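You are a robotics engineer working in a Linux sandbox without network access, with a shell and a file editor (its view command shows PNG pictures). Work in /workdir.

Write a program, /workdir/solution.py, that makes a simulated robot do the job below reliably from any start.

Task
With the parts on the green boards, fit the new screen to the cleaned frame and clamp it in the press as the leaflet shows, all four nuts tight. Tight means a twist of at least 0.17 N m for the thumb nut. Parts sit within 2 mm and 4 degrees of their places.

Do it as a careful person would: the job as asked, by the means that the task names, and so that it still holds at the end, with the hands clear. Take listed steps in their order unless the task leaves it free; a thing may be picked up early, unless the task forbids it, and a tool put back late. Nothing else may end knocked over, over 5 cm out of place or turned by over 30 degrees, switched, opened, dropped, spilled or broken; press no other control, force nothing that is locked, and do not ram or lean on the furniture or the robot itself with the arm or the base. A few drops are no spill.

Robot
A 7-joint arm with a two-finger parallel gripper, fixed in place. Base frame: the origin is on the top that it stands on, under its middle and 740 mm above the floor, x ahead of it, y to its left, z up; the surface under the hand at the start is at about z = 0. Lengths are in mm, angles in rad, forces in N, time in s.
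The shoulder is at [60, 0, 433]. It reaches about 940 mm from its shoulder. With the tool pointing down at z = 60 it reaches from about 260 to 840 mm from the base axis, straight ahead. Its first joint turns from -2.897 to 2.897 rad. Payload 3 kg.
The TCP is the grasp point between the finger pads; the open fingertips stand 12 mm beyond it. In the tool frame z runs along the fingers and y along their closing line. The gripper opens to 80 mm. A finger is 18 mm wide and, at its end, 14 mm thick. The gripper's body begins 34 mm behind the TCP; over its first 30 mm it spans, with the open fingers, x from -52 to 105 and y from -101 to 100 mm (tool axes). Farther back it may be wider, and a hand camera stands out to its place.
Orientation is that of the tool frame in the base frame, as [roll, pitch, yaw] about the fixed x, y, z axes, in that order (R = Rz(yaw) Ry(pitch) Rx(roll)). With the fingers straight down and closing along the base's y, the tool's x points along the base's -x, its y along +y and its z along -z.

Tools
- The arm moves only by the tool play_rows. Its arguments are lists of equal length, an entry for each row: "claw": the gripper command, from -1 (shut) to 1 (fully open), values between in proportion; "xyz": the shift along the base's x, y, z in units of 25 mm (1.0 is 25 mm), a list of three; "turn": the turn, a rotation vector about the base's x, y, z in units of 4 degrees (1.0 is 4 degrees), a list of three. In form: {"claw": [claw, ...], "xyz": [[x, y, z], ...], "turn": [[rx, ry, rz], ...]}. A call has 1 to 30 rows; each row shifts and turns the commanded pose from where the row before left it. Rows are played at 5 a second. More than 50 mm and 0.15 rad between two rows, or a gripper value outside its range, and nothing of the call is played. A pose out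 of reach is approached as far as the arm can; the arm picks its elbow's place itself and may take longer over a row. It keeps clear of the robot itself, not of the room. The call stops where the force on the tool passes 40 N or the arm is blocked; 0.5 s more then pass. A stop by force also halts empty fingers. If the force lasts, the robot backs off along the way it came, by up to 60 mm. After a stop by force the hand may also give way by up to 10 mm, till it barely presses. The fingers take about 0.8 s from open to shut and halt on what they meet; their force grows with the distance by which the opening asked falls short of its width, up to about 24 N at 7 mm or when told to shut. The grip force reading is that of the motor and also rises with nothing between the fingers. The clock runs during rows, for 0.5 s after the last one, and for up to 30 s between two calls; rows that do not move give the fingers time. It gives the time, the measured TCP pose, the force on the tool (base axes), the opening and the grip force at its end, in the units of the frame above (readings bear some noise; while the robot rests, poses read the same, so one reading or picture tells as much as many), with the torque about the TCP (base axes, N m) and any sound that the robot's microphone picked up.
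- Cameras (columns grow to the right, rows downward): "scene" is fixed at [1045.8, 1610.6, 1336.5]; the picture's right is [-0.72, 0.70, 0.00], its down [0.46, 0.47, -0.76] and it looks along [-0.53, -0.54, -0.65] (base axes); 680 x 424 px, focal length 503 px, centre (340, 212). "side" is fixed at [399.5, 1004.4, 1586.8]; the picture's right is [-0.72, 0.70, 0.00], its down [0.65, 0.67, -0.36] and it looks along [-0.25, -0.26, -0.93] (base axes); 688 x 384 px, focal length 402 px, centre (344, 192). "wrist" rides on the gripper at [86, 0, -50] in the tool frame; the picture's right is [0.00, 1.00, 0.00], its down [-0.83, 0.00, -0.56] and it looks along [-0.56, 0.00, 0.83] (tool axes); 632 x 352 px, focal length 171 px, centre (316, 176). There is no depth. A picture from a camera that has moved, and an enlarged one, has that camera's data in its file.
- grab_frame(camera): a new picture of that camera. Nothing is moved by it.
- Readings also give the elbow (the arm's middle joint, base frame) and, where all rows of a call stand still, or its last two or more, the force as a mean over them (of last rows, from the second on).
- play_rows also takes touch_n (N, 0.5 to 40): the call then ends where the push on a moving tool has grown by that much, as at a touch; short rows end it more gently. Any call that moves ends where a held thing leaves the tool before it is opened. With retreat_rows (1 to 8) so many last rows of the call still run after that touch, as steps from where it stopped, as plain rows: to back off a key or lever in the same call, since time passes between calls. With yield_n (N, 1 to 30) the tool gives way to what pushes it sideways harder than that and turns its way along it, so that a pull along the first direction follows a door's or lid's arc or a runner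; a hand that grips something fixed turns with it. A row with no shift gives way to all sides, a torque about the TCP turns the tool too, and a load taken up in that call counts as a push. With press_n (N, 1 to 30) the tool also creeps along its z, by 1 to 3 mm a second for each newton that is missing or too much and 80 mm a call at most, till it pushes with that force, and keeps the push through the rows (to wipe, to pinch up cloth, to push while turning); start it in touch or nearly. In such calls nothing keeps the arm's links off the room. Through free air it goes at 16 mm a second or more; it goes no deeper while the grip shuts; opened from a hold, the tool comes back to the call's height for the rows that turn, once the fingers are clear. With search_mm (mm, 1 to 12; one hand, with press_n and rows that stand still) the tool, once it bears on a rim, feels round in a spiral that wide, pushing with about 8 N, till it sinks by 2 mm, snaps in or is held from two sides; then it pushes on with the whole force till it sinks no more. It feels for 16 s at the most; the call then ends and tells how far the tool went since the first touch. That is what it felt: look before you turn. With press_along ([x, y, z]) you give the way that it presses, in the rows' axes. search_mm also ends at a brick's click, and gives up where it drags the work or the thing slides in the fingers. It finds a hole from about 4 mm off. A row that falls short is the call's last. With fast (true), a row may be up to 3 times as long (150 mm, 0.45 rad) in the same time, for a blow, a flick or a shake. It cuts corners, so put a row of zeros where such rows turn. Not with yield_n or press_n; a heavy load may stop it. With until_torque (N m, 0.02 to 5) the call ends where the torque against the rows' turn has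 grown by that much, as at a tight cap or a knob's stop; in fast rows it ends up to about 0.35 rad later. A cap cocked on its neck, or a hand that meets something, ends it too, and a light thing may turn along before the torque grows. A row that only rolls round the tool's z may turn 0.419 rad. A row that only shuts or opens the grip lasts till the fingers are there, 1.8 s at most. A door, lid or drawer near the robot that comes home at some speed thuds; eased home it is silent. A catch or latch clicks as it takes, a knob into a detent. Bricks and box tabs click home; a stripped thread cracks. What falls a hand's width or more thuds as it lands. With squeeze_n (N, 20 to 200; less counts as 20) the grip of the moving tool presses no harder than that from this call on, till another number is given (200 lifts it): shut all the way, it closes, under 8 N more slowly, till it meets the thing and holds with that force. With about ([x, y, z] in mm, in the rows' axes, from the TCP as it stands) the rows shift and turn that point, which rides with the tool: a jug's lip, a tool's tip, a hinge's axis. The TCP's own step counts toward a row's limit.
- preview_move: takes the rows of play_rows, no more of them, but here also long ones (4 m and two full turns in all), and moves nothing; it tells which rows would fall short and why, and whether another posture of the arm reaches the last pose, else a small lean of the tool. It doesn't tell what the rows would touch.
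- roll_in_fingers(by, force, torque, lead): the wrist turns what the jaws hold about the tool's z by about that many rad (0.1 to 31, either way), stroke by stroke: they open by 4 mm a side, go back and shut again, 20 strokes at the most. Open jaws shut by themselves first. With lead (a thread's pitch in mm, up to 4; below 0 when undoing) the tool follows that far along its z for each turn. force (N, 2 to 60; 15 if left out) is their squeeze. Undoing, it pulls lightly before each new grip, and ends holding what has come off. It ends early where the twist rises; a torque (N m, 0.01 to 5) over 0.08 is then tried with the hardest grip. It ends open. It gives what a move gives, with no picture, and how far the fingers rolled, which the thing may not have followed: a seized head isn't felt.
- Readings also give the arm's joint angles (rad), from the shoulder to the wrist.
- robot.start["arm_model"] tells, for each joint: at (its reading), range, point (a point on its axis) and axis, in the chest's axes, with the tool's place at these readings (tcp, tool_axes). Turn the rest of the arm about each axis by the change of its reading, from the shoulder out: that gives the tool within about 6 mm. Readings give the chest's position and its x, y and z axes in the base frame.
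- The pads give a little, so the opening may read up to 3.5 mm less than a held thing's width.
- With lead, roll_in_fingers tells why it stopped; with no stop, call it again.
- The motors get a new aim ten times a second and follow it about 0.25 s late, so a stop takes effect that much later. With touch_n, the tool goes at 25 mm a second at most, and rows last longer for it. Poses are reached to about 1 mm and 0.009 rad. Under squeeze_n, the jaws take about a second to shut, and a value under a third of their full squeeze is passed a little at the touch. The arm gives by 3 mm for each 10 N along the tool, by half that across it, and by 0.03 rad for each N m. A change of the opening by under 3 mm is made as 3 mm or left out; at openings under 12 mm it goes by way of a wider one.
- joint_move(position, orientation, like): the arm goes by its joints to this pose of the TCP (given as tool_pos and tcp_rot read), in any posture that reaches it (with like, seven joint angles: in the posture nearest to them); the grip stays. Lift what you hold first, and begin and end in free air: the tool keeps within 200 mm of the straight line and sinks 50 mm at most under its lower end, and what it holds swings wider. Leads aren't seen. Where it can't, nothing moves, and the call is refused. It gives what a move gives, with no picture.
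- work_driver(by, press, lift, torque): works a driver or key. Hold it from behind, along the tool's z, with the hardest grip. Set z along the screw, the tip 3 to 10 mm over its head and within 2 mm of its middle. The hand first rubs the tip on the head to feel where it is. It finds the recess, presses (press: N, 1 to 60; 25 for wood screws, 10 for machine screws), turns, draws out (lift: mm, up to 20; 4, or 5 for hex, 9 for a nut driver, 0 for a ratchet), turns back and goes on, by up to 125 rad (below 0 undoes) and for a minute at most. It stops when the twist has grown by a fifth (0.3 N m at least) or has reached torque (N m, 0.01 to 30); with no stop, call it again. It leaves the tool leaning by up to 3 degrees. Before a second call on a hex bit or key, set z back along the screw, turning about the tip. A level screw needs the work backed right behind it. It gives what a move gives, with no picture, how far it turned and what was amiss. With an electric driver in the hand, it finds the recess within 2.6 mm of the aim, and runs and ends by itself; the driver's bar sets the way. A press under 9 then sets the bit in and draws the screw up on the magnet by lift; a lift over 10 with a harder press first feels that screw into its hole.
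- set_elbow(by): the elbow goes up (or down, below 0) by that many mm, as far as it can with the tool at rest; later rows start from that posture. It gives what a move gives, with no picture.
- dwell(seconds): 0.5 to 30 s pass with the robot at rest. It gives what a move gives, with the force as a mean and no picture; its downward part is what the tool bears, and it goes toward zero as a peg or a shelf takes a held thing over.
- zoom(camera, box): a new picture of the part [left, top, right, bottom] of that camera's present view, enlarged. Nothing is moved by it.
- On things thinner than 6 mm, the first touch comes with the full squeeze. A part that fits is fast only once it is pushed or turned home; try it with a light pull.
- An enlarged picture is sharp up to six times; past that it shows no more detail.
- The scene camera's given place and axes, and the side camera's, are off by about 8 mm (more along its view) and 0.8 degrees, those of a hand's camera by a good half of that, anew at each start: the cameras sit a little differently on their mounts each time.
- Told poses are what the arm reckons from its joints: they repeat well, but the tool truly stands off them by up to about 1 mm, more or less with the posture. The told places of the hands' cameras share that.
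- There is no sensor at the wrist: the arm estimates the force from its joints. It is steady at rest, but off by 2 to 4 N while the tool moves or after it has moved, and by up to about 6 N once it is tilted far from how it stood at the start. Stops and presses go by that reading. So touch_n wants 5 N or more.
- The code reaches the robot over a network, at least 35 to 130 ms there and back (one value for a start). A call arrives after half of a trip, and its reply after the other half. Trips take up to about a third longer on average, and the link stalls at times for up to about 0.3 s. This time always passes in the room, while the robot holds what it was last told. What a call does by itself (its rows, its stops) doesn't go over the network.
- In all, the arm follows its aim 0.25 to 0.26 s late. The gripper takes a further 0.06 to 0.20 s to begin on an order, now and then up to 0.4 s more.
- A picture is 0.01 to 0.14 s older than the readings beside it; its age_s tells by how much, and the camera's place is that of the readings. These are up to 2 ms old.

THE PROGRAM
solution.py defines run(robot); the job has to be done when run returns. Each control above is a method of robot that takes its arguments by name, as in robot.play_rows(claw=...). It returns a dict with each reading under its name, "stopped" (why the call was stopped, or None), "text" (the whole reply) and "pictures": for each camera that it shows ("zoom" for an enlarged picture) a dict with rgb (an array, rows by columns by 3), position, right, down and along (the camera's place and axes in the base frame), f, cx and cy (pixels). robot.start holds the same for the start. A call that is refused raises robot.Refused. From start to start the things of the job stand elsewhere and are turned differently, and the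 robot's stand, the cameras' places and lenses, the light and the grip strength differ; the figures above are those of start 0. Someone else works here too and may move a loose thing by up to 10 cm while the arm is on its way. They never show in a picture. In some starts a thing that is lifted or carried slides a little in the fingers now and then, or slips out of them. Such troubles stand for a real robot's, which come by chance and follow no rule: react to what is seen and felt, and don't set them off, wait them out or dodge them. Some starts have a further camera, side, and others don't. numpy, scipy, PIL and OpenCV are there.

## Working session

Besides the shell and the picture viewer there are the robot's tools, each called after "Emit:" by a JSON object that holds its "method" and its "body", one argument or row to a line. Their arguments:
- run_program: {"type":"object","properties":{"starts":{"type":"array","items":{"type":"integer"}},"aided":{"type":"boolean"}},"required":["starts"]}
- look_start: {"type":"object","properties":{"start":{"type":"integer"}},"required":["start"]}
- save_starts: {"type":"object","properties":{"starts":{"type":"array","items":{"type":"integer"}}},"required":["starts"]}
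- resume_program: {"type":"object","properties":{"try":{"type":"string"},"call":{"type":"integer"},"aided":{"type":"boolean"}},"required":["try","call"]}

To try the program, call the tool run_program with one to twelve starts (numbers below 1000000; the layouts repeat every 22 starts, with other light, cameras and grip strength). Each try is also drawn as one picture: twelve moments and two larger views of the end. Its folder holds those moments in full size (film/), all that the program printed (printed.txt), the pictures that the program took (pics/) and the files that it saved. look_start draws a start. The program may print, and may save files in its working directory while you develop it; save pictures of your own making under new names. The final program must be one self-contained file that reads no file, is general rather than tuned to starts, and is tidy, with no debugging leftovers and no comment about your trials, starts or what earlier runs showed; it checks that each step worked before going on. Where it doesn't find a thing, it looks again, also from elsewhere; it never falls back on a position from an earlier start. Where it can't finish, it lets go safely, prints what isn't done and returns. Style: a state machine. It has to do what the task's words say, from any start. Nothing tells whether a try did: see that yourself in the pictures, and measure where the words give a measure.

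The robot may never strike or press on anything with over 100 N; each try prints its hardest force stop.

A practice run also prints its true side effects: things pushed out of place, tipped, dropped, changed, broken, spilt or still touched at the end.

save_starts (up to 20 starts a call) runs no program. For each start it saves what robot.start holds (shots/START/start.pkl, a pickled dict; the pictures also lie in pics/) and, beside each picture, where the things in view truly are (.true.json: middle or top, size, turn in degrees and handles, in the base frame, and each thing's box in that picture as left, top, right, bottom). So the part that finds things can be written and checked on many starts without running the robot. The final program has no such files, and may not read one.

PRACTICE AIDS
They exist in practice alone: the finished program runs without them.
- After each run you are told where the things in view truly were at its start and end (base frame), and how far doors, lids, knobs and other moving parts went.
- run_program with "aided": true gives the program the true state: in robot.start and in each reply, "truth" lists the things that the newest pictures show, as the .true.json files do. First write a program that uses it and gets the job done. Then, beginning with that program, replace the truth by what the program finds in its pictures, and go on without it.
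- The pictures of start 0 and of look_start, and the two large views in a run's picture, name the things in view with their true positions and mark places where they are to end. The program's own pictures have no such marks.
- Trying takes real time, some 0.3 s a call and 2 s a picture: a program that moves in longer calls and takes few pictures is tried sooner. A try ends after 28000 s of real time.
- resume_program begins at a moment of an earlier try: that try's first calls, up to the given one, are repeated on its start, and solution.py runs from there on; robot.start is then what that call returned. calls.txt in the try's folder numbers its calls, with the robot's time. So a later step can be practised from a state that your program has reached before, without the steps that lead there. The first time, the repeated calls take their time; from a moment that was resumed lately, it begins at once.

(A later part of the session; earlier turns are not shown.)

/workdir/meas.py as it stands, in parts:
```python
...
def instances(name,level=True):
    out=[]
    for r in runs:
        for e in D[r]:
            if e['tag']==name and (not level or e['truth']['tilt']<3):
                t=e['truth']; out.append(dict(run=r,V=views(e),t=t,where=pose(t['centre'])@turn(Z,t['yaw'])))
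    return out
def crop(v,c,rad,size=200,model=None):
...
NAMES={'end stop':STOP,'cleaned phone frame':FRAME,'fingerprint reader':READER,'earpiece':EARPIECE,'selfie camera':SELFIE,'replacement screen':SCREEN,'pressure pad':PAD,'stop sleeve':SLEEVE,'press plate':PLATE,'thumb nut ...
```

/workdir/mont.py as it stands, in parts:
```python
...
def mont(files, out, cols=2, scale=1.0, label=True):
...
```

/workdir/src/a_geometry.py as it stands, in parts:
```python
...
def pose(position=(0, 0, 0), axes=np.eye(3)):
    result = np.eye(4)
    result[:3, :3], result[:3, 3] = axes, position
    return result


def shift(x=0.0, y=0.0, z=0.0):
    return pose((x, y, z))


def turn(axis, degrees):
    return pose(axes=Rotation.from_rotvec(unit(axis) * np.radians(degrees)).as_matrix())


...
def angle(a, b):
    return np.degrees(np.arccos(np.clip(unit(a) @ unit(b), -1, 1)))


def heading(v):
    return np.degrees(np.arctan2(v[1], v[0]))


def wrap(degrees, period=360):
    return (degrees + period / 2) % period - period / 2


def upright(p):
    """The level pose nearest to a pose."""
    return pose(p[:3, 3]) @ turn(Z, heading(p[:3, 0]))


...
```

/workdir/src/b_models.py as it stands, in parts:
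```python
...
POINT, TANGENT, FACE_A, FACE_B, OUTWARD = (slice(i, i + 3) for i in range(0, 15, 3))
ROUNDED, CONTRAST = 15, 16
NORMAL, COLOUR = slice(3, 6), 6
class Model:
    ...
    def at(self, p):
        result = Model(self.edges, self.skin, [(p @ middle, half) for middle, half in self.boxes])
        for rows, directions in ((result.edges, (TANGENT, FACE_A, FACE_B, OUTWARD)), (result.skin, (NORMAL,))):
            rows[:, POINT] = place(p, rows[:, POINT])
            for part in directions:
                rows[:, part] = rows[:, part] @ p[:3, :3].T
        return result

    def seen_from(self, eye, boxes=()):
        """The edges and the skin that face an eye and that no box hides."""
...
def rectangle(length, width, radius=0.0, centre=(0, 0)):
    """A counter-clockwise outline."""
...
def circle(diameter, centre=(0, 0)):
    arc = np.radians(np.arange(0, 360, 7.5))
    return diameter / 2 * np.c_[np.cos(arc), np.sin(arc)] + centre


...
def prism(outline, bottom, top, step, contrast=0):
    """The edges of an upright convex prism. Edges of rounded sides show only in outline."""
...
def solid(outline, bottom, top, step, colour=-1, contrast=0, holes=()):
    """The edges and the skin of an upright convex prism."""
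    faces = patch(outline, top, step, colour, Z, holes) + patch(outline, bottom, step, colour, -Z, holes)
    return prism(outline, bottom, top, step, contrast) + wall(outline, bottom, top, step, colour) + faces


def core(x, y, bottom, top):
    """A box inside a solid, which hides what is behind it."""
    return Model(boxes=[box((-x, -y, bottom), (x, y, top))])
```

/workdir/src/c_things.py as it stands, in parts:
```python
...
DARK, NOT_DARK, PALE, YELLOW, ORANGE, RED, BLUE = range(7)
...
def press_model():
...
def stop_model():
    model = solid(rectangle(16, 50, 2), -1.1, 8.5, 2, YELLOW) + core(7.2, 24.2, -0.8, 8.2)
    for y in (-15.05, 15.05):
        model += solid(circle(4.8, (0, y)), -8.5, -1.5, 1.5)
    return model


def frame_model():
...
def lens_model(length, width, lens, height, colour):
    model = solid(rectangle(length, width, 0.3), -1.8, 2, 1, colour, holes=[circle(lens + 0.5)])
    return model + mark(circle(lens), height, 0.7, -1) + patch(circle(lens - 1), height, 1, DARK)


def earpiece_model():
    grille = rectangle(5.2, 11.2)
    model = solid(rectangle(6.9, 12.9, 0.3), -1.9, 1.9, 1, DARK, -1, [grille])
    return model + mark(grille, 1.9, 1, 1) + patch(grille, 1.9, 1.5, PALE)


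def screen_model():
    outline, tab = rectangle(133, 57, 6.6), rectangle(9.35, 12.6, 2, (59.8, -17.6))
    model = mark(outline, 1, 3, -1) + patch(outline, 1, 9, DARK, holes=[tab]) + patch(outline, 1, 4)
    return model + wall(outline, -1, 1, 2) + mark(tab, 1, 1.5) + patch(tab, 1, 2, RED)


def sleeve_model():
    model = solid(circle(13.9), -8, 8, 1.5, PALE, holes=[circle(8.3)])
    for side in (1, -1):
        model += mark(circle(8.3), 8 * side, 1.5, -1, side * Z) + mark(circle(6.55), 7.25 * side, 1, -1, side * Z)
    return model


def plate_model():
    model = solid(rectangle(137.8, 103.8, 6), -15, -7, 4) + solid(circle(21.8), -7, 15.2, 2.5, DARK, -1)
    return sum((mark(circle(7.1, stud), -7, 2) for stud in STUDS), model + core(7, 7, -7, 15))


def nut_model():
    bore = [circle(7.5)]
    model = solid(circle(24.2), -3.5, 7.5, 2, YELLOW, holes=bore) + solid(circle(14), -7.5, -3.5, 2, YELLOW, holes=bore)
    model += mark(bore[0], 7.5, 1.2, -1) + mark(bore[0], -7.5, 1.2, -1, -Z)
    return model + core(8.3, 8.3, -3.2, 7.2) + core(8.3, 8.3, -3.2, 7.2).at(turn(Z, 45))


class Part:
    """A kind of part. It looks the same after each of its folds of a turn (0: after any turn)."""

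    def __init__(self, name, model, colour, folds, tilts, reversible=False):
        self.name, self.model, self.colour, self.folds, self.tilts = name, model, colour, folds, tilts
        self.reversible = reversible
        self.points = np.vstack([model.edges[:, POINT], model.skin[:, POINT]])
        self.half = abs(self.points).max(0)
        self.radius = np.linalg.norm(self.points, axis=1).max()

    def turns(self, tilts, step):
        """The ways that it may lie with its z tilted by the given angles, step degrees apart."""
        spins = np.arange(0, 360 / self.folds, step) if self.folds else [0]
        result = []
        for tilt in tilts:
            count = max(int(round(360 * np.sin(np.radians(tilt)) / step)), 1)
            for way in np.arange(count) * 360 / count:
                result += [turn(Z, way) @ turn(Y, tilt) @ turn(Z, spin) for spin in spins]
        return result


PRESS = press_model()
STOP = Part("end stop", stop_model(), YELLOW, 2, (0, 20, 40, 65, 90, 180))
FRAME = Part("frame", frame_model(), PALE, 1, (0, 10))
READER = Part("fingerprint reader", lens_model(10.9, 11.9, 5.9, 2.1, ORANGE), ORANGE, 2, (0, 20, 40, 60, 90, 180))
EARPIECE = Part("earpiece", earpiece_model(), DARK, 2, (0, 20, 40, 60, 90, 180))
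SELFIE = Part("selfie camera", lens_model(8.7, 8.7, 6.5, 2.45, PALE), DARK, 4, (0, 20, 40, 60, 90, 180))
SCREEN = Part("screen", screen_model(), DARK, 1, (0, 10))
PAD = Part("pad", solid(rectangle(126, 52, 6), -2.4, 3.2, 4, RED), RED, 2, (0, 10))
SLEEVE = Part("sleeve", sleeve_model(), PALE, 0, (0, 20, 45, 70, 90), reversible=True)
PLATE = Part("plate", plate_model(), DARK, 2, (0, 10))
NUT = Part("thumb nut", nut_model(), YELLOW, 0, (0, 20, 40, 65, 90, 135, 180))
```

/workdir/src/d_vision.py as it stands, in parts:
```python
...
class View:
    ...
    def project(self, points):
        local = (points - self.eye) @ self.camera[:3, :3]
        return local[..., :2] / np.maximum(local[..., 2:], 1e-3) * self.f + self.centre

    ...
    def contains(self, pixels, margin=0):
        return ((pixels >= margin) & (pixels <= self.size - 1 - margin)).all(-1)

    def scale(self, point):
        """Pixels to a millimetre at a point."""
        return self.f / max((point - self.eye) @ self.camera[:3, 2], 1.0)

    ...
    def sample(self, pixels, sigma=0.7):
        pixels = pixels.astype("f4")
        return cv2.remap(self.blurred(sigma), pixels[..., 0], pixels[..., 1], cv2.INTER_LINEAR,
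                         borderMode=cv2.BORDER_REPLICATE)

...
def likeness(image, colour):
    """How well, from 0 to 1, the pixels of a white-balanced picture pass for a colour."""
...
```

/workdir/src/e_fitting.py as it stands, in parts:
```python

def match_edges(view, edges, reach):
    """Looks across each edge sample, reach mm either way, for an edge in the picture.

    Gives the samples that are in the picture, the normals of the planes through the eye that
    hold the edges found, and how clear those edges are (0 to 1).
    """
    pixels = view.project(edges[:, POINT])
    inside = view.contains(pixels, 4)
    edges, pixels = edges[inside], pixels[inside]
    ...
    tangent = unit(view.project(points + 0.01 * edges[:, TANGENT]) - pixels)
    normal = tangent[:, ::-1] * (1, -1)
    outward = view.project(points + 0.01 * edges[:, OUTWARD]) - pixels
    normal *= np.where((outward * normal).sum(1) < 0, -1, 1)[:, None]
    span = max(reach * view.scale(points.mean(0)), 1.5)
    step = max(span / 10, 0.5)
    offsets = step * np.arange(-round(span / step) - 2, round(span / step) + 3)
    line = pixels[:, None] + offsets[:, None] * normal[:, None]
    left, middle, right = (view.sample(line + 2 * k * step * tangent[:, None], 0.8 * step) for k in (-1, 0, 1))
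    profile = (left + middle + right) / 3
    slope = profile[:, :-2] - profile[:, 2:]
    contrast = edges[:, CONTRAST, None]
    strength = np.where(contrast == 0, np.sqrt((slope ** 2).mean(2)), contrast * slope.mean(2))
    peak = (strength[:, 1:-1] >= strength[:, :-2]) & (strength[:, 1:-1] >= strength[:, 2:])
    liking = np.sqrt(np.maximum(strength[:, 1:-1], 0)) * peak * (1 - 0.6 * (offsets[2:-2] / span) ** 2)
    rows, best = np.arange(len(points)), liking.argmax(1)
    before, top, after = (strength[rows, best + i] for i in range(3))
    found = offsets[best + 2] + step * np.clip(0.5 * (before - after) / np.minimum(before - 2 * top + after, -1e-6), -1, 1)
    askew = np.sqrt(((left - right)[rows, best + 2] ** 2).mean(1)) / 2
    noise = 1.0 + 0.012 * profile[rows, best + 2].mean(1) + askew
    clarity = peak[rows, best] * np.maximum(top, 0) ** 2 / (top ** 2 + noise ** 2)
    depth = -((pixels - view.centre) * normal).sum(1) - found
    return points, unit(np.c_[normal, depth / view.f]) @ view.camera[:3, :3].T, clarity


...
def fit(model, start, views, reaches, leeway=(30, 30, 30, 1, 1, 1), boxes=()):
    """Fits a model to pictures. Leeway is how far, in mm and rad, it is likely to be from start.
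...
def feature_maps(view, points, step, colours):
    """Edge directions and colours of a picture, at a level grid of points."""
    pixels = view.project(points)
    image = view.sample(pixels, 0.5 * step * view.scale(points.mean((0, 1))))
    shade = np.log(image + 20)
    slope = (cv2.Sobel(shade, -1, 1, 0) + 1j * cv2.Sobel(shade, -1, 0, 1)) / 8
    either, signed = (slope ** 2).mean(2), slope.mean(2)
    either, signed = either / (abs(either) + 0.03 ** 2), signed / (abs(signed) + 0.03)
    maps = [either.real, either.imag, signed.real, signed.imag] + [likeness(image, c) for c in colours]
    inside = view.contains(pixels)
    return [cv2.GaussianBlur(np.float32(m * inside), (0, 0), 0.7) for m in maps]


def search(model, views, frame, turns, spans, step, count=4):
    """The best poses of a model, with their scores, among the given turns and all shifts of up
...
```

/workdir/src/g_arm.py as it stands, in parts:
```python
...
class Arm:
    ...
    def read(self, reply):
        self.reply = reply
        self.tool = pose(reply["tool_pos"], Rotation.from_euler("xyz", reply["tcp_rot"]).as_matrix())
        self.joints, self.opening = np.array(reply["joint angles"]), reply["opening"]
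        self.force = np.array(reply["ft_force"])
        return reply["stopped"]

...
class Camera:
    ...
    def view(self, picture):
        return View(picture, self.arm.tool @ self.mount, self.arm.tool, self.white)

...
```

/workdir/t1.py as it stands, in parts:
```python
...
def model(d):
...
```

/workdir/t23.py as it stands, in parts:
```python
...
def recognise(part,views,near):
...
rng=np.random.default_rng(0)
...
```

```bash
cd /workdir && sleep 30; cat o1.txt
```

```text
end stop
  4   T0   2.0s e0.72 c1.00 d0.5 tilt1 yaw0 k1.4 || e0.08 c0.83 d8.6 tilt8 yaw-14 k1
  4   T0   1.2s e0.77 c1.00 d0.4 tilt2 yaw-0 k1.4 || e0.07 c0.71 d5.1 tilt9 yaw-24 k1
  6   T0   1.1s e0.75 c0.99 d1.4 tilt1 yaw-0 k1 || e0.17 c0.90 d8.0 tilt21 yaw-0 k1.4
  6   T0   1.3s e0.66 c1.00 d1.1 tilt1 yaw-0 k1 || e0.06 c0.70 d11.7 tilt3 yaw-23 k1
  7   T90  1.2s e0.28 c0.76 d4.5 tilt17 yaw1 k1.4 || e0.27 c0.76 d7.8 tilt37 yaw2 k1.4
  7   T0   1.3s e0.51 c1.00 d2.5 tilt0 yaw-0 k1 || e0.33 c0.98 d1.5 tilt37 yaw-0 k1.4
  9   T0   1.2s e0.70 c0.95 d0.4 tilt0 yaw-0 k1 || e0.04 c0.54 d15.4 tilt3 yaw-33 k1
  9   T0   1.2s e0.74 c1.00 d0.7 tilt1 yaw-0 k1.4 || e0.06 c0.71 d9.3 tilt6 yaw24 k1
  11  T0   1.2s e0.59 c1.00 d0.8 tilt0 yaw-0 k1.4 || e0.09 c0.75 d4.8 tilt7 yaw-20 k1
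  11  T0   1.2s e0.75 c1.00 d1.4 tilt1 yaw-0 k1 || e0.36 c1.00 d4.3 tilt45 yaw-0 k1.4
  13  T0   1.2s e0.52 c1.00 d0.5 tilt1 yaw0 k1.4 || e0.09 c0.58 d7.9 tilt5 yaw27 k1
  18  T0   1.2s e0.80 c0.93 d1.1 tilt0 yaw-0 k1 || e0.23 c0.93 d2.0 tilt22 yaw-0 k1.4
  18  T0   1.2s e0.79 c0.99 d1.0 tilt0 yaw-0 k1 || e0.22 c0.84 d3.1 tilt18 yaw0 k1.4
  19  T0   1.1s e0.65 c1.00 d0.7 tilt1 yaw-0 k1.4 || e0.25 c0.93 d2.1 tilt9 yaw-2 k1.4
  19  T0   1.2s e0.74 c0.90 d0.3 tilt0 yaw-0 k1.4 || e0.31 c0.92 d2.7 tilt24 yaw-0 k1.4
  0   T0   1.2s e0.64 c1.00 d0.5 tilt0 yaw-1 k1.4 || e0.09 c0.79 d2.1 tilt2 yaw17 k1
  0   T90  1.1s e0.30 c0.73 d3.6 tilt36 yaw4 k1.4 || e0.31 c0.68 d8.4 tilt43 yaw4 k1.4
cleaned phone frame
  4   T0   1.1s e0.82 c0.99 d1.2 tilt0 yaw0 k1.4 || e0.45 c0.90 d4.5 tilt0 yaw-180 k1
  6   T0   1.1s e0.84 c0.91 d1.1 tilt0 yaw-0 k1.4 || e0.50 c0.79 d4.0 tilt0 yaw180 k1
  7   T0   1.1s e0.74 c0.97 d2.9 tilt1 yaw-0 k1.4 || e0.43 c0.85 d6.0 tilt1 yaw180 k1.4
  9   T0   1.1s e0.75 c0.99 d1.4 tilt0 yaw0 k1.4 || e0.40 c0.86 d4.9 tilt0 yaw-179 k1
  11  T0   1.1s e0.78 c0.98 d1.1 tilt0 yaw-0 k1.4 || e0.39 c0.88 d4.7 tilt0 yaw180 k1
  13  T0   1.1s e0.82 c0.89 d1.1 tilt0 yaw-0 k1.4 || e0.44 c0.79 d4.5 tilt0 yaw180 k1.4
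  18  T0   1.2s e0.80 c0.92 d1.6 tilt1 yaw-0 k1 || e0.44 c0.83 d5.4 tilt0 yaw180 k1
  19  T0   1.1s e0.82 c0.96 d1.3 tilt0 yaw0 k1.4 || e0.55 c0.80 d25.1 tilt0 yaw-180 k1
  0   T0   1.1s e0.82 c0.96 d0.9 tilt0 yaw0 k1.4 || e0.45 c0.85 d4.2 tilt0 yaw-180 k1
fingerprint reader
  4   T0   2.9s e0.70 c0.95 d0.5 tilt178 yaw0 k1.4 || e0.69 c0.83 d0.4 tilt2 yaw0 k1.4
  7   T0   3.1s e0.63 c0.85 d0.7 tilt3 yaw1 k1.4 || e0.38 c0.80 d0.9 tilt175 yaw-90 k1.4
  9   T0   2.6s e0.59 c0.92 d0.9 tilt3 yaw0 k1.4 || e0.49 c0.97 d1.0 tilt177 yaw0 k1.4
  11  T54  2.5s e0.42 c0.66 d1.4 tilt57 yaw-1 k1.4 || e0.35 c0.70 d1.4 tilt55 yaw88 k1.4
  13  T0   2.3s e0.64 c0.85 d0.6 tilt1 yaw0 k1.4 || e0.60 c0.94 d0.7 tilt178 yaw0 k1.4
  18  T37  2.4s e0.58 c0.77 d0.4 tilt36 yaw-0 k1.4 || e0.39 c0.75 d0.3 tilt33 yaw83 k1.4
  19  T0   2.4s e0.68 c0.92 d0.2 tilt3 yaw-0 k1 || e0.63 c0.94 d0.5 tilt177 yaw-0 k1.4
  0   T0   2.3s e0.59 c0.89 d0.8 tilt1 yaw-0 k1 || e0.56 c0.93 d0.9 tilt179 yaw-0 k1.4
earpiece
  4   T0   2.4s e0.69 c0.99 d0.7 tilt1 yaw0 k1 || e0.31 c0.79 d2.7 tilt61 yaw14 k1.4
  6   T0   2.5s e0.68 c0.95 d0.6 tilt1 yaw-0 k1 || e0.31 c0.71 d4.0 tilt95 yaw19 k1.4
  7   T0   2.7s e0.58 c0.99 d0.7 tilt3 yaw-1 k1 || e0.23 c0.52 d3.8 tilt3 yaw-88 k1
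  9   T0   2.7s e0.64 c0.93 d1.4 tilt1 yaw-0 k1 || e0.18 c0.75 d6.1 tilt88 yaw-79 k1.4
  11  T0   2.7s e0.66 c0.98 d1.5 tilt3 yaw-0 k1 || e0.34 c0.80 d1.8 tilt23 yaw0 k1.4
  13  T0   2.4s e0.67 c0.92 d1.0 tilt1 yaw0 k1 || e0.30 c0.54 d4.4 tilt2 yaw90 k1
  18  T0   2.7s e0.65 c0.99 d1.1 tilt0 yaw0 k1 || e0.22 c0.76 d5.1 tilt89 yaw-89 k1.4
  19  T0   3.5s e0.63 c0.99 d1.2 tilt1 yaw-0 k1.4 || e0.27 c0.68 d9.3 tilt176 yaw0 k1.4
  0   T0   2.4s e0.64 c1.00 d1.3 tilt1 yaw-0 k1 || e0.36 c0.88 d0.6 tilt16 yaw-2 k1.4
```

```bash
cd /workdir && sed -n '1,/^rng/p' t23.py > t24.py && cat >> t24.py <<'EOF'
ims=[]
for name,run,tl in (('replacement screen','014_start7',0),('replacement screen','014_start11',0),('end stop','014_start7',90),('end stop','012_start0',90)):
    part=NAMES[name]
    i=[i for i in instances(name,False) if i['run']==run and i['t']['tilt']==tl][0]; t=i['t']
    out=recognise(part,i['V'],t['centre']+rng.uniform(-3,3,3)); out.sort(key=lambda o:-o[0]*(.3+o[1])); w=out[0][2]
    if tl: 
        print(t)
        for o in out: print(o[0],o[3],o[2][:3,3]-t['centre'],o[2][:3,2],o[2][:3,1])
    ims+=[crop(v,t['centre'],part.radius*1.15,400,part.model.at(w)) for v in i['V']]
mont(ims,'v/a.png',6,scale=.65,label=False)
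EOF
python3 t24.py
```

```text
{'name': 'end stop', 'centre': [516.0, 175.0, 8.0], 'size': [16.0, 50.0, 17.0], 'yaw': -144.0, 'tilt': 90, 'foot_top_z': [0.0, 16.0]}
0.4140051156134554 0.9217389 [-6.3  -2.75  0.27] [ 0.8   0.61 -0.  ] [-0.61  0.8   0.  ]
0.4138406939465125 0.91110754 [-6.3  -2.75  0.28] [ 0.8   0.61 -0.  ] [ 0.61 -0.8  -0.  ]
0.274286255350817 0.9403517 [-3.48 -0.94 -2.77] [-0.21 -0.18  0.96] [-0.61  0.79  0.02]
0.30608728251895306 0.902191 [-0.67  1.05 -0.23] [-0.  0.  1.] [-0.61  0.79 -0.01]
0.15356668576992474 0.9143509 [-3.85 -2.15 -6.07] [-0.21  0.03  0.98] [ 0.59 -0.79  0.15]
0.08484509790778384 0.62495524 [-5.67 -5.76 -8.18] [-0.1   0.03  0.99] [-0.84  0.54 -0.1 ]
0.07969970777748574 0.54532605 [-6.08 -1.27 -5.36] [ 0.04 -0.07  1.  ] [-0.23  0.97  0.08]
0.07147654587717865 0.3788652 [ 3.27 10.86 -3.41] [-0.   -0.01  1.  ] [-0.99  0.17 -0.  ]
{'name': 'end stop', 'centre': [451.0, -63.0, 13.0], 'size': [16.0, 50.0, 17.0], 'yaw': 85.0, 'tilt': 90, 'foot_top_z': [5.0, 21.0]}
0.30182471351435486 0.94057995 [-0.37  0.54 -3.55] [-0.01 -0.59  0.81] [ 1.   -0.02  0.  ]
0.2788970758913784 0.8990715 [-0.41 -8.02 -2.2 ] [-0.01  0.68  0.73] [-1.    0.02 -0.03]
0.20582421820625693 0.90824777 [-1.06 -5.04 -1.59] [0.09 0.45 0.89] [-0.99 -0.06  0.13]
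0.1914120269980029 0.92987204 [-0.49 -5.22 -1.31] [-0.05  0.46  0.89] [ 0.99 -0.08  0.1 ]
0.13250016000650958 0.9162542 [-0.45 -1.37 -2.3 ] [-0.05  0.12  0.99] [-1.   -0.02 -0.05]
0.08816337206698095 0.6299278 [-2.1  -4.12 -8.32] [0.17 0.05 0.98] [-0.94  0.3   0.15]
0.1304911527019644 0.38232496 [  9.68 -11.85  -5.91] [-0.06 -0.01  1.  ] [-0.68 -0.73 -0.05]
0.0672245192364722 0.43320847 [ 2.4  -3.   -5.85] [-0.01  0.    1.  ] [-0.84 -0.54 -0.01]
```

View /workdir/v/a.png

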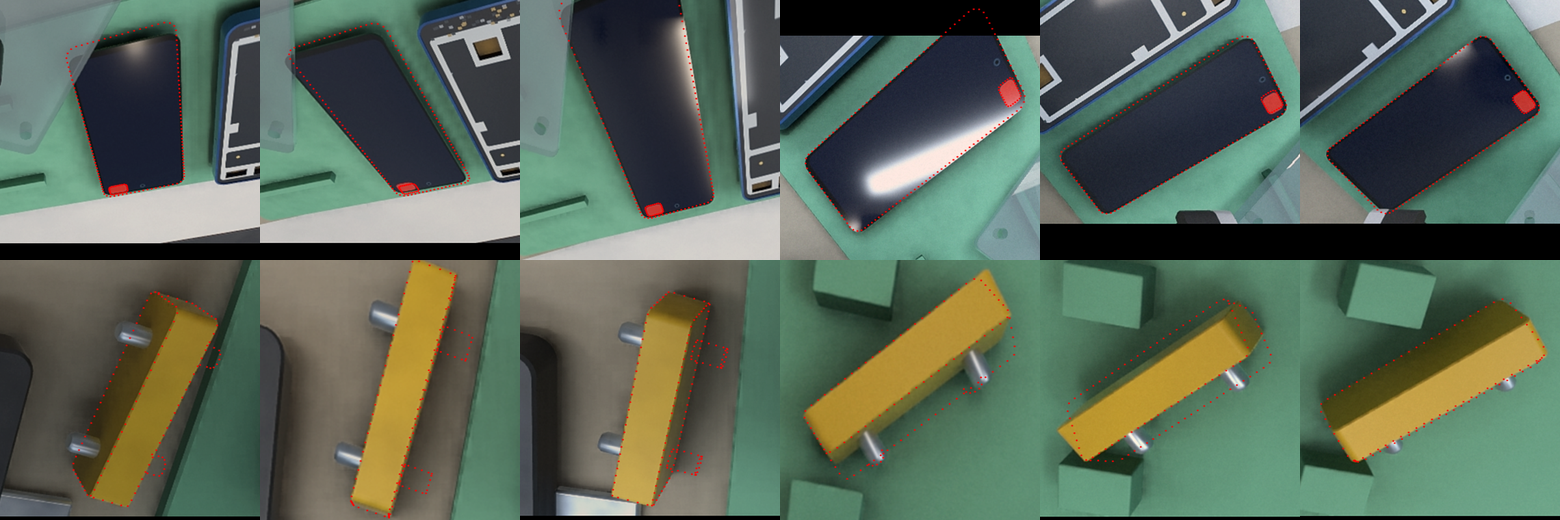

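```bash
cd /workdir && python3 - <<'EOF'
s=open('src/c_things.py').read()
a=s.index('class Part:')
s=s[:a]+'''class Part:
    """A kind of part.

    folds: into how many like pieces a full turn about its z falls (0: it is round).
    leans: how it may lie if it isn't upright. twins: other poses in which it looks much the same.
    """

    def __init__(self, name, model, colour, folds, leans, twins=()):
        self.name, self.model, self.colour = name, model, colour
        self.folds, self.leans, self.twins = folds, leans, twins
        self.points = np.vstack([model.edges[:, POINT], model.skin[:, POINT]])
        self.half = abs(self.points).max(0)
        self.radius = np.linalg.norm(self.points, axis=1).max()

    def upright_turns(self, step):
        return [turn(Z, yaw) for yaw in (np.arange(0, 360 / self.folds, step) if self.folds else [0])]

    def leaning_turns(self, step):
        return [turn(Z, yaw) @ lean for lean in self.leans for yaw in np.arange(0, 360, step)]


def leans(axes, angles):
    return [turn(axis, degrees) for axis in axes for degrees in angles]


def rolls(axis, angles, z):
    return [shift(z=z) @ turn(axis, degrees) @ shift(z=-z) for degrees in angles]


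PRESS = press_model()
SLANTS, TUMBLES = leans((X, Y), (8, -8)), leans((X, Y), (25, 50, 90)) + [turn(X, 180)]
STOP = Part("end stop", stop_model(), YELLOW, 2, leans([Y], (35, 65, 90, 180)) + leans([X], (15, 90)),
            rolls(Y, (90, 180, 270), 3.7))
FRAME = Part("frame", frame_model(), PALE, 1, SLANTS, [turn(Z, 180)])
READER = Part("fingerprint reader", lens_model(10.9, 11.9, 5.9, 2.1, ORANGE), ORANGE, 2, TUMBLES,
              [turn(Z, 90), turn(X, 180)])
EARPIECE = Part("earpiece", earpiece_model(), DARK, 2, TUMBLES, [turn(X, 180)])
SELFIE = Part("selfie camera", lens_model(8.7, 8.7, 6.5, 2.45, PALE), DARK, 4, TUMBLES, [turn(X, 180)])
SCREEN = Part("screen", screen_model(), DARK, 1, SLANTS, [turn(Z, 180)])
PAD = Part("pad", solid(rectangle(126, 52, 6), -2.4, 3.2, 4, RED), RED, 2, SLANTS)
SLEEVE = Part("sleeve", sleeve_model(), PALE, 0, leans([Y], (25, 50, 70, 90)))
PLATE = Part("plate", plate_model(), DARK, 2, SLANTS)
NUT = Part("thumb nut", nut_model(), YELLOW, 0, leans([Y], (20, 43, 65, 90, 135, 180)), rolls(Y, [180], 2))
'''
s=s.replace("solid(circle(4.8, (0, y)), -8.5, -1.5, 1.5)","solid(circle(4.8, (0, y)), -8.5, -1.5, 1, PALE)")
open('src/c_things.py','w').write(s)
s=open('src/e_fitting.py').read()
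s=s.replace('''    left, middle, right = (view.sample(line + 2 * k * step * tangent[:, None], 0.8 * step) for k in (-1, 0, 1))
''','''    left, middle, right = (shade(view.sample(line + 2 * k * step * tangent[:, None], 0.8 * step)) for k in (-1, 0, 1))
''')
s=s.replace('''    contrast = edges[:, CONTRAST, None]
    strength = np.where(contrast == 0, np.sqrt((slope ** 2).mean(2)), contrast * slope.mean(2))
''','''    strength = np.sqrt((slope ** 2).mean(2)) * np.where(edges[:, CONTRAST, None] * slope.mean(2) < 0, -1, 1)
''')
s=s.replace("noise = 1.0 + 0.012 * profile[rows, best + 2].mean(1) + askew","noise = 0.018 + askew")
s=s.replace('''    shade = np.log(image + 20)
    slope = (cv2.Sobel(shade, -1, 1, 0) + 1j * cv2.Sobel(shade, -1, 0, 1)) / 8''','''    slope = (cv2.Sobel(shade(image), -1, 1, 0) + 1j * cv2.Sobel(shade(image), -1, 0, 1)) / 8''')
s=s.replace('''def match_edges(''','''def shade(image):
    """The picture on a scale on which a shadow counts for less than a change of colour."""
    logs = np.log(image + OFF)
    return logs + BOOST * (logs - logs.mean(-1, keepdims=True))
OFF,BOOST=40,1.5

def match_edges(''')
open('src/e_fitting.py','w').write(s)
EOF
cat > t23.py <<'EOF'
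exec(open('meas.py').read())
def colour_share(model, view, boxes=()):
    skin=model.seen_from(view.eye,boxes)[1]; px=view.project(skin[:,POINT]); k=view.contains(px)
    if not k.any(): return 0.0
    col=view.sample(px[k][None]); c=skin[k,COLOUR]
    return np.min([likeness(col,x)[0,c==x].mean() for x in np.unique(c)])
def judge(part,where,views):
    sc=[]
    for v in views:
        r=max(0.3,1.2/v.scale(where[:3,3]))
        w,s=fit(part.model,where,[v],(2*r,1.5*r,r),(.5,.5,.5,.01,.01,.01))
        sc.append((s,colour_share(part.model.at(w),v)))
    return np.mean(sc,0)
def key(o): return -o[0]*(.5+o[1])*(0.7 if o[2][2,2]<-.9 else 1)
def recognise(part,views,near):
    step=np.clip(part.radius/12,0.6,3.5); span=8+0.2*part.radius; ang=np.clip(np.degrees(2*step/part.radius),5,12)
    def settle(g,k,lee=(30,30,30,1,1,1)):
        w,_=fit(part.model,g,views,np.r_[step*np.array([2.5,2,1.5,1.5,1,1]),min(step,1.5),.8,.6],lee)
        return (*judge(part,w,views),w,k)
    G=search(part.model,views,pose(near),part.upright_turns(ang),(span,span,8),step,2)
    out=[settle(g,'up',(30,30,30,.002,.002,1)) for _,g in G]
    out+=[settle(g,'lean') for _,g in G[:1]+search(part.model,views,pose(near),part.leaning_turns(ang),(span,span,8),step*1.3,5)]
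    b=min(out,key=key)
    out+=[settle(b[2]@t,'twin') for t in part.twins]
    return out
rng=np.random.default_rng(0)
for name,part in NAMES.items():
  if len(sys.argv)>1 and not any(a in name for a in sys.argv[1:]): continue
  print(name); n=0
  for i in instances(name,False):
    t=i['t']; n+=1
    if t['tilt']<3 and (n%8 and part in (SLEEVE,NUT,STOP) or n%4 and part in (PAD,FRAME,EARPIECE)): continue
    t0=time.time(); out=recognise(part,i['V'],t['centre']+rng.uniform(-3,3,3))
    out.sort(key=key)
    def desc(o): return f'e{o[0]:.2f} c{o[1]:.2f} d{np.linalg.norm(o[2][:3,3]-t["centre"]):.1f} tilt{angle(o[2][:3,2],Z):.0f} yaw{wrap(heading(o[2][:3,0])-t["yaw"]-(180 if part.folds==1 else 0),360/(part.folds or 360)):.0f} {o[3]}'
    b=out[0]; oth=[o for o in out if np.linalg.norm((o[2]-b[2])[:3,3])>2 or abs(abs(o[2][:3,2]@b[2][:3,2])-1)>.02 or (part is not SLEEVE and o[2][:3,2]@b[2][:3,2]<0) or (part.folds and abs(wrap(heading(o[2][:3,0])-heading(b[2][:3,0]),360/part.folds))>10)]
    up=[o for o in out if o[3]=='up'][0]
    print(f'  {i["run"][9:]:3s} T{t["tilt"]:<3d}{time.time()-t0:4.1f}s',desc(b),f'| up {key(up)/key(b):.2f} |',desc(oth[0]) if oth else '')
EOF
(python3 t23.py "end stop" frame reader earpiece  > o1.txt 2>&1 &) ; python3 t23.py selfie screen pad sleeve plate nut > o2.txt 2>&1; sleep 5; cat o1.txt o2.txt
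```

```text
end stop
  7   T90  1.1s e0.42 c0.80 d1.8 tilt89 yaw19 lean | up 0.33 | e0.33 c0.70 d7.8 tilt36 yaw1 lean
  9   T0   1.1s e0.75 c1.00 d0.8 tilt1 yaw-0 lean | up 0.99 | e0.28 c0.49 d4.7 tilt78 yaw4 twin
  0   T0   1.2s e0.68 c1.00 d0.4 tilt1 yaw-1 lean | up 0.96 | e0.39 c0.00 d7.7 tilt179 yaw-1 lean
  0   T90  1.1s e0.35 c0.70 d3.6 tilt35 yaw4 lean | up 0.35 | e0.38 c0.58 d1.1 tilt89 yaw-10 lean
cleaned phone frame
  9   T0   1.5s e0.55 c0.99 d1.3 tilt0 yaw1 up | up 1.00 | e0.34 c0.75 d4.7 tilt0 yaw-179 up
  19  T0   1.4s e0.61 c0.93 d1.2 tilt0 yaw0 lean | up 1.00 | e0.39 c0.75 d3.7 tilt0 yaw-180 twin
fingerprint reader
  4   T0   1.5s e0.58 c0.72 d0.5 tilt2 yaw0 lean | up 0.96 | e0.58 c0.95 d0.6 tilt178 yaw0 lean
  7   T0   1.5s e0.57 c0.76 d0.7 tilt3 yaw-0 lean | up 0.91 | e0.55 c0.95 d0.7 tilt178 yaw0 twin
  9   T0   1.5s e0.47 c0.87 d0.9 tilt0 yaw-0 up | up 1.00 | e0.56 c0.98 d1.2 tilt178 yaw0 twin
  11  T54  1.5s e0.39 c0.65 d1.4 tilt58 yaw-1 lean | up 0.33 | e0.38 c0.68 d1.2 tilt122 yaw-0 twin
  13  T0   1.5s e0.56 c0.73 d0.5 tilt2 yaw-0 lean | up 0.95 | e0.54 c0.92 d0.7 tilt177 yaw0 lean
  18  T37  1.7s e0.50 c0.89 d0.5 tilt144 yaw1 twin | up 0.38 | e0.52 c0.65 d0.4 tilt37 yaw1 lean
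  19  T0   1.6s e0.54 c0.91 d0.1 tilt3 yaw-1 lean | up 0.86 | e0.53 c0.93 d0.2 tilt177 yaw-1 lean
  0   T0   1.6s e0.49 c0.83 d0.6 tilt1 yaw-0 lean | up 0.99 | e0.49 c0.94 d0.8 tilt177 yaw-0 lean
earpiece
  9   T0   1.8s e0.54 c0.86 d1.3 tilt1 yaw-0 lean | up 0.98 | e0.56 c1.00 d1.2 tilt178 yaw-0 twin
  19  T0   1.7s e0.56 c0.99 d1.3 tilt1 yaw-0 lean | up 1.00 | e0.48 c1.00 d1.1 tilt178 yaw-0 twin
selfie camera
  4   T0   1.6s e0.65 c0.67 d0.7 tilt0 yaw0 lean | up 1.00 | e0.66 c0.70 d0.7 tilt179 yaw0 lean
  6   T0   1.6s e0.60 c0.71 d0.4 tilt0 yaw0 up | up 1.00 | e0.60 c0.74 d0.2 tilt178 yaw0 lean
  7   T0   1.5s e0.49 c0.77 d1.2 tilt0 yaw0 up | up 1.00 | e0.37 c0.67 d1.3 tilt177 yaw-0 twin
  9   T0   1.3s e0.51 c0.58 d0.3 tilt0 yaw0 up | up 1.00 | e0.47 c0.51 d0.6 tilt174 yaw0 lean
  11  T0   1.4s e0.58 c0.61 d1.0 tilt0 yaw-0 up | up 1.00 | e0.57 c0.71 d0.9 tilt178 yaw-0 lean
  13  T0   1.5s e0.50 c0.58 d0.7 tilt0 yaw0 up | up 1.00 | e0.34 c0.62 d1.1 tilt14 yaw-1 lean
  18  T0   1.4s e0.63 c0.71 d0.6 tilt1 yaw0 lean | up 1.00 | e0.64 c0.73 d0.7 tilt178 yaw0 lean
  19  T0   1.4s e0.59 c0.65 d0.4 tilt0 yaw-0 up | up 1.00 | e0.52 c0.72 d0.4 tilt177 yaw0 lean
  0   T0   1.5s e0.59 c0.65 d0.6 tilt0 yaw0 up | up 1.00 | e0.47 c0.70 d0.7 tilt174 yaw1 twin
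replacement screen
  4   T9   0.8s e0.75 c0.06 d0.7 tilt9 yaw-0 lean | up 0.24 | e0.63 c0.00 d0.7 tilt9 yaw180 twin
  6   T1   0.8s e0.51 c0.16 d2.3 tilt2 yaw-1 lean | up 0.48 | e0.52 c0.00 d2.0 tilt2 yaw179 twin
  7   T0   0.9s e0.44 c0.86 d3.2 tilt5 yaw-0 lean | up 0.89 | e0.17 c0.82 d10.7 tilt10 yaw9 lean
  9   T1   0.8s e0.58 c0.50 d0.8 tilt2 yaw0 lean | up 0.86 | e0.51 c0.00 d0.7 tilt2 yaw-180 lean
  11  T0   0.9s e0.65 c0.89 d2.1 tilt0 yaw-0 up | up 1.00 | e0.55 c0.00 d2.2 tilt0 yaw180 up
  13  T2   0.8s e0.37 c0.49 d2.7 tilt9 yaw0 lean | up 0.80 | e0.29 c0.49 d3.3 tilt0 yaw-1 up
  18  T8   0.8s e0.61 c0.14 d1.4 tilt7 yaw-0 lean | up 0.45 | e0.57 c0.00 d1.4 tilt7 yaw180 lean
  19  T1   0.8s e0.63 c0.20 d2.5 tilt0 yaw0 up | up 1.00 | e0.55 c0.00 d2.3 tilt0 yaw-180 up
  0   T1   0.8s e0.68 c0.11 d0.8 tilt0 yaw0 lean | up 0.98 | e0.56 c0.00 d0.7 tilt0 yaw-180 up
pressure pad
  9   T0   0.8s e0.64 c1.00 d0.7 tilt0 yaw0 lean | up 1.00 | e0.10 c0.89 d11.6 tilt11 yaw11 lean
  19  T0   0.8s e0.78 c0.99 d0.8 tilt0 yaw0 lean | up 1.00 | e0.18 c0.95 d6.3 tilt11 yaw-7 lean
stop sleeve
  6   T90  1.1s e0.44 c0.86 d0.7 tilt89 yaw0 lean | up 0.11 | e0.15 c0.91 d3.1 tilt86 yaw-0 lean
  6   T0   0.8s e0.69 c0.76 d0.5 tilt0 yaw0 up | up 1.00 | e0.37 c0.75 d2.0 tilt13 yaw-0 lean
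  7   T90  0.7s e0.47 c0.85 d0.5 tilt90 yaw0 lean | up 0.23 | e0.17 c0.94 d2.3 tilt73 yaw0 lean
  9   T90  0.7s e0.45 c0.89 d0.8 tilt90 yaw-0 lean | up 0.07 | e0.17 c0.86 d2.7 tilt75 yaw-0 lean
  9   T0   0.8s e0.52 c1.00 d1.4 tilt0 yaw0 up | up 1.00 | e0.27 c1.00 d3.1 tilt16 yaw0 lean
  13  T0   0.7s e0.66 c0.71 d0.6 tilt0 yaw-0 lean | up 0.99 | e0.27 c0.63 d2.0 tilt15 yaw-0 lean
  19  T0   0.7s e0.65 c0.76 d1.1 tilt0 yaw-0 lean | up 0.99 | e0.34 c0.69 d3.2 tilt16 yaw0 lean
press plate
  4   T9   1.8s e0.63 c0.86 d0.1 tilt9 yaw0 lean | up 0.39 | e0.19 c0.85 d0.2 tilt8 yaw-69 lean
  6   T1   1.4s e0.64 c0.98 d1.1 tilt1 yaw1 lean | up 0.90 | e0.19 c0.98 d1.0 tilt0 yaw24 up
  7   T2   1.3s e0.63 c0.97 d1.6 tilt1 yaw-0 lean | up 0.87 | e0.15 c0.96 d1.9 tilt6 yaw12 lean
  9   T1   1.2s e0.60 c0.96 d0.4 tilt1 yaw-0 lean | up 0.91 | e0.14 c0.96 d1.1 tilt3 yaw68 lean
  11  T6   1.7s e0.50 c0.95 d1.5 tilt7 yaw-0 lean | up 0.29 | e0.30 c0.85 d4.3 tilt4 yaw-0 lean
  13  T2   1.2s e0.44 c0.83 d1.0 tilt2 yaw0 lean | up 1.00 | e0.14 c0.85 d0.9 tilt0 yaw-70 up
  18  T8   1.3s e0.55 c0.97 d1.4 tilt8 yaw0 lean | up 0.27 | e0.12 c0.96 d1.9 tilt10 yaw-68 lean
  19  T1   1.2s e0.48 c1.00 d0.8 tilt1 yaw-0 lean | up 0.87 | e0.18 c0.98 d2.2 tilt7 yaw-15 lean
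  0   T1   1.2s e0.50 c0.98 d1.3 tilt1 yaw0 lean | up 0.95 | e0.14 c0.98 d0.6 tilt0 yaw-72 up
thumb nut
  4   T43  1.3s e0.43 c0.75 d1.2 tilt43 yaw-0 lean | up 0.27 | e0.26 c0.76 d4.6 tilt137 yaw0 twin
  6   T0   1.0s e0.49 c0.99 d0.6 tilt1 yaw0 lean | up 0.95 | e0.23 c0.98 d3.9 tilt179 yaw-0 twin
  11  T0   1.1s e0.47 c0.97 d0.8 tilt1 yaw-0 lean | up 0.94 | e0.24 c0.97 d4.1 tilt179 yaw-0 twin
  18  T0   1.0s e0.45 c1.00 d0.6 tilt1 yaw0 lean | up 0.99 | e0.23 c1.00 d3.8 tilt179 yaw0 twin
  19  T0   1.0s e0.43 c0.99 d0.2 tilt1 yaw0 lean | up 0.98 | e0.26 c0.98 d3.9 tilt179 yaw-0 twin
  0   T90  1.0s e0.37 c1.00 d1.1 tilt90 yaw0 lean | up 0.23 | e0.27 c0.90 d4.3 tilt90 yaw0 twin
```

```bash
cd /workdir && python3 - <<'EOF'
s=open('src/e_fitting.py').read()
a=s.index('    left, middle, right = '); b=s.index('    depth = -((pixels')
s=s[:a]+'''    left, middle, right = (view.sample(line + 2 * k * step * tangent[:, None], 0.8 * step) for k in (-1, 0, 1))
    profile = (left + middle + right) / 3
    slope = profile[:, :-2] - profile[:, 2:]
    steepness = np.linalg.norm(slope, axis=2) * np.where(edges[:, CONTRAST, None] * slope.sum(2) < 0, -1, 1)
    peak = steepness[:, 1:-1] >= np.maximum(np.maximum(steepness[:, :-2], steepness[:, 2:]), 0)
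    strength = peak * np.linalg.norm(shade(profile[:, 1:-3]) - shade(profile[:, 3:-1]), axis=2)
    rows, best = np.arange(len(points)), (np.sqrt(strength) * (1 - 0.6 * (offsets[2:-2] / span) ** 2)).argmax(1)
    before, top, after = (steepness[rows, best + i] for i in range(3))
    found = offsets[best + 2] + step * np.clip(0.5 * (before - after) / np.minimum(before - 2 * top + after, -1e-6), -1, 1)
    noise = 0.03 + np.linalg.norm(shade(left[rows, best + 2]) - shade(right[rows, best + 2]), axis=1) / 2
    clarity = strength[rows, best] ** 2 / (strength[rows, best] ** 2 + noise ** 2)
'''+s[b:]
s=s.replace("OFF,BOOST=40,1.5\n","").replace("image + OFF","image + 40").replace("BOOST *","1.5 *")
open('src/e_fitting.py','w').write(s)
EOF
sed -n '1,/^rng/p' t23.py > t24.py && cat >> t24.py <<'EOF'
def stop(low,px,py,pd,pl):
    m=prism(rectangle(16,50,2),low,8.5,2)+core(7.2,24.2,-0.8,8.2)
    for y in (-py,py): m+=prism(circle(pd,(px,y)),pl,-1.5,0.9)
    return m
I=[i for i in instances('end stop',False) if i['t']['tilt']==90]
for i in I:
    out=recognise(STOP,i['V'],np.array(i['t']['centre'])); out.sort(key=lambda o:-o[0]*(abs(o[2][2,2])<.1)*(np.linalg.norm(o[2][:3,3]-i['t']['centre'])<3)); i['where']=out[0][2]; print(out[0][:2])
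P=dict(low=-1.1,px=0,py=15.05,pd=4.8,pl=-8.5)
ims=[crop(v,i['t']['centre'],30,400,stop(**P).at(i['where'])) for i in I for v in i['V']]
mont(ims,'v/a.png',3,label=False)
EOF
python3 t24.py
```

```text
(np.float64(0.4748329658657324), np.float64(0.8087625702222189))
(np.float64(0.30304595389667793), np.float64(0.65286252895991))
```

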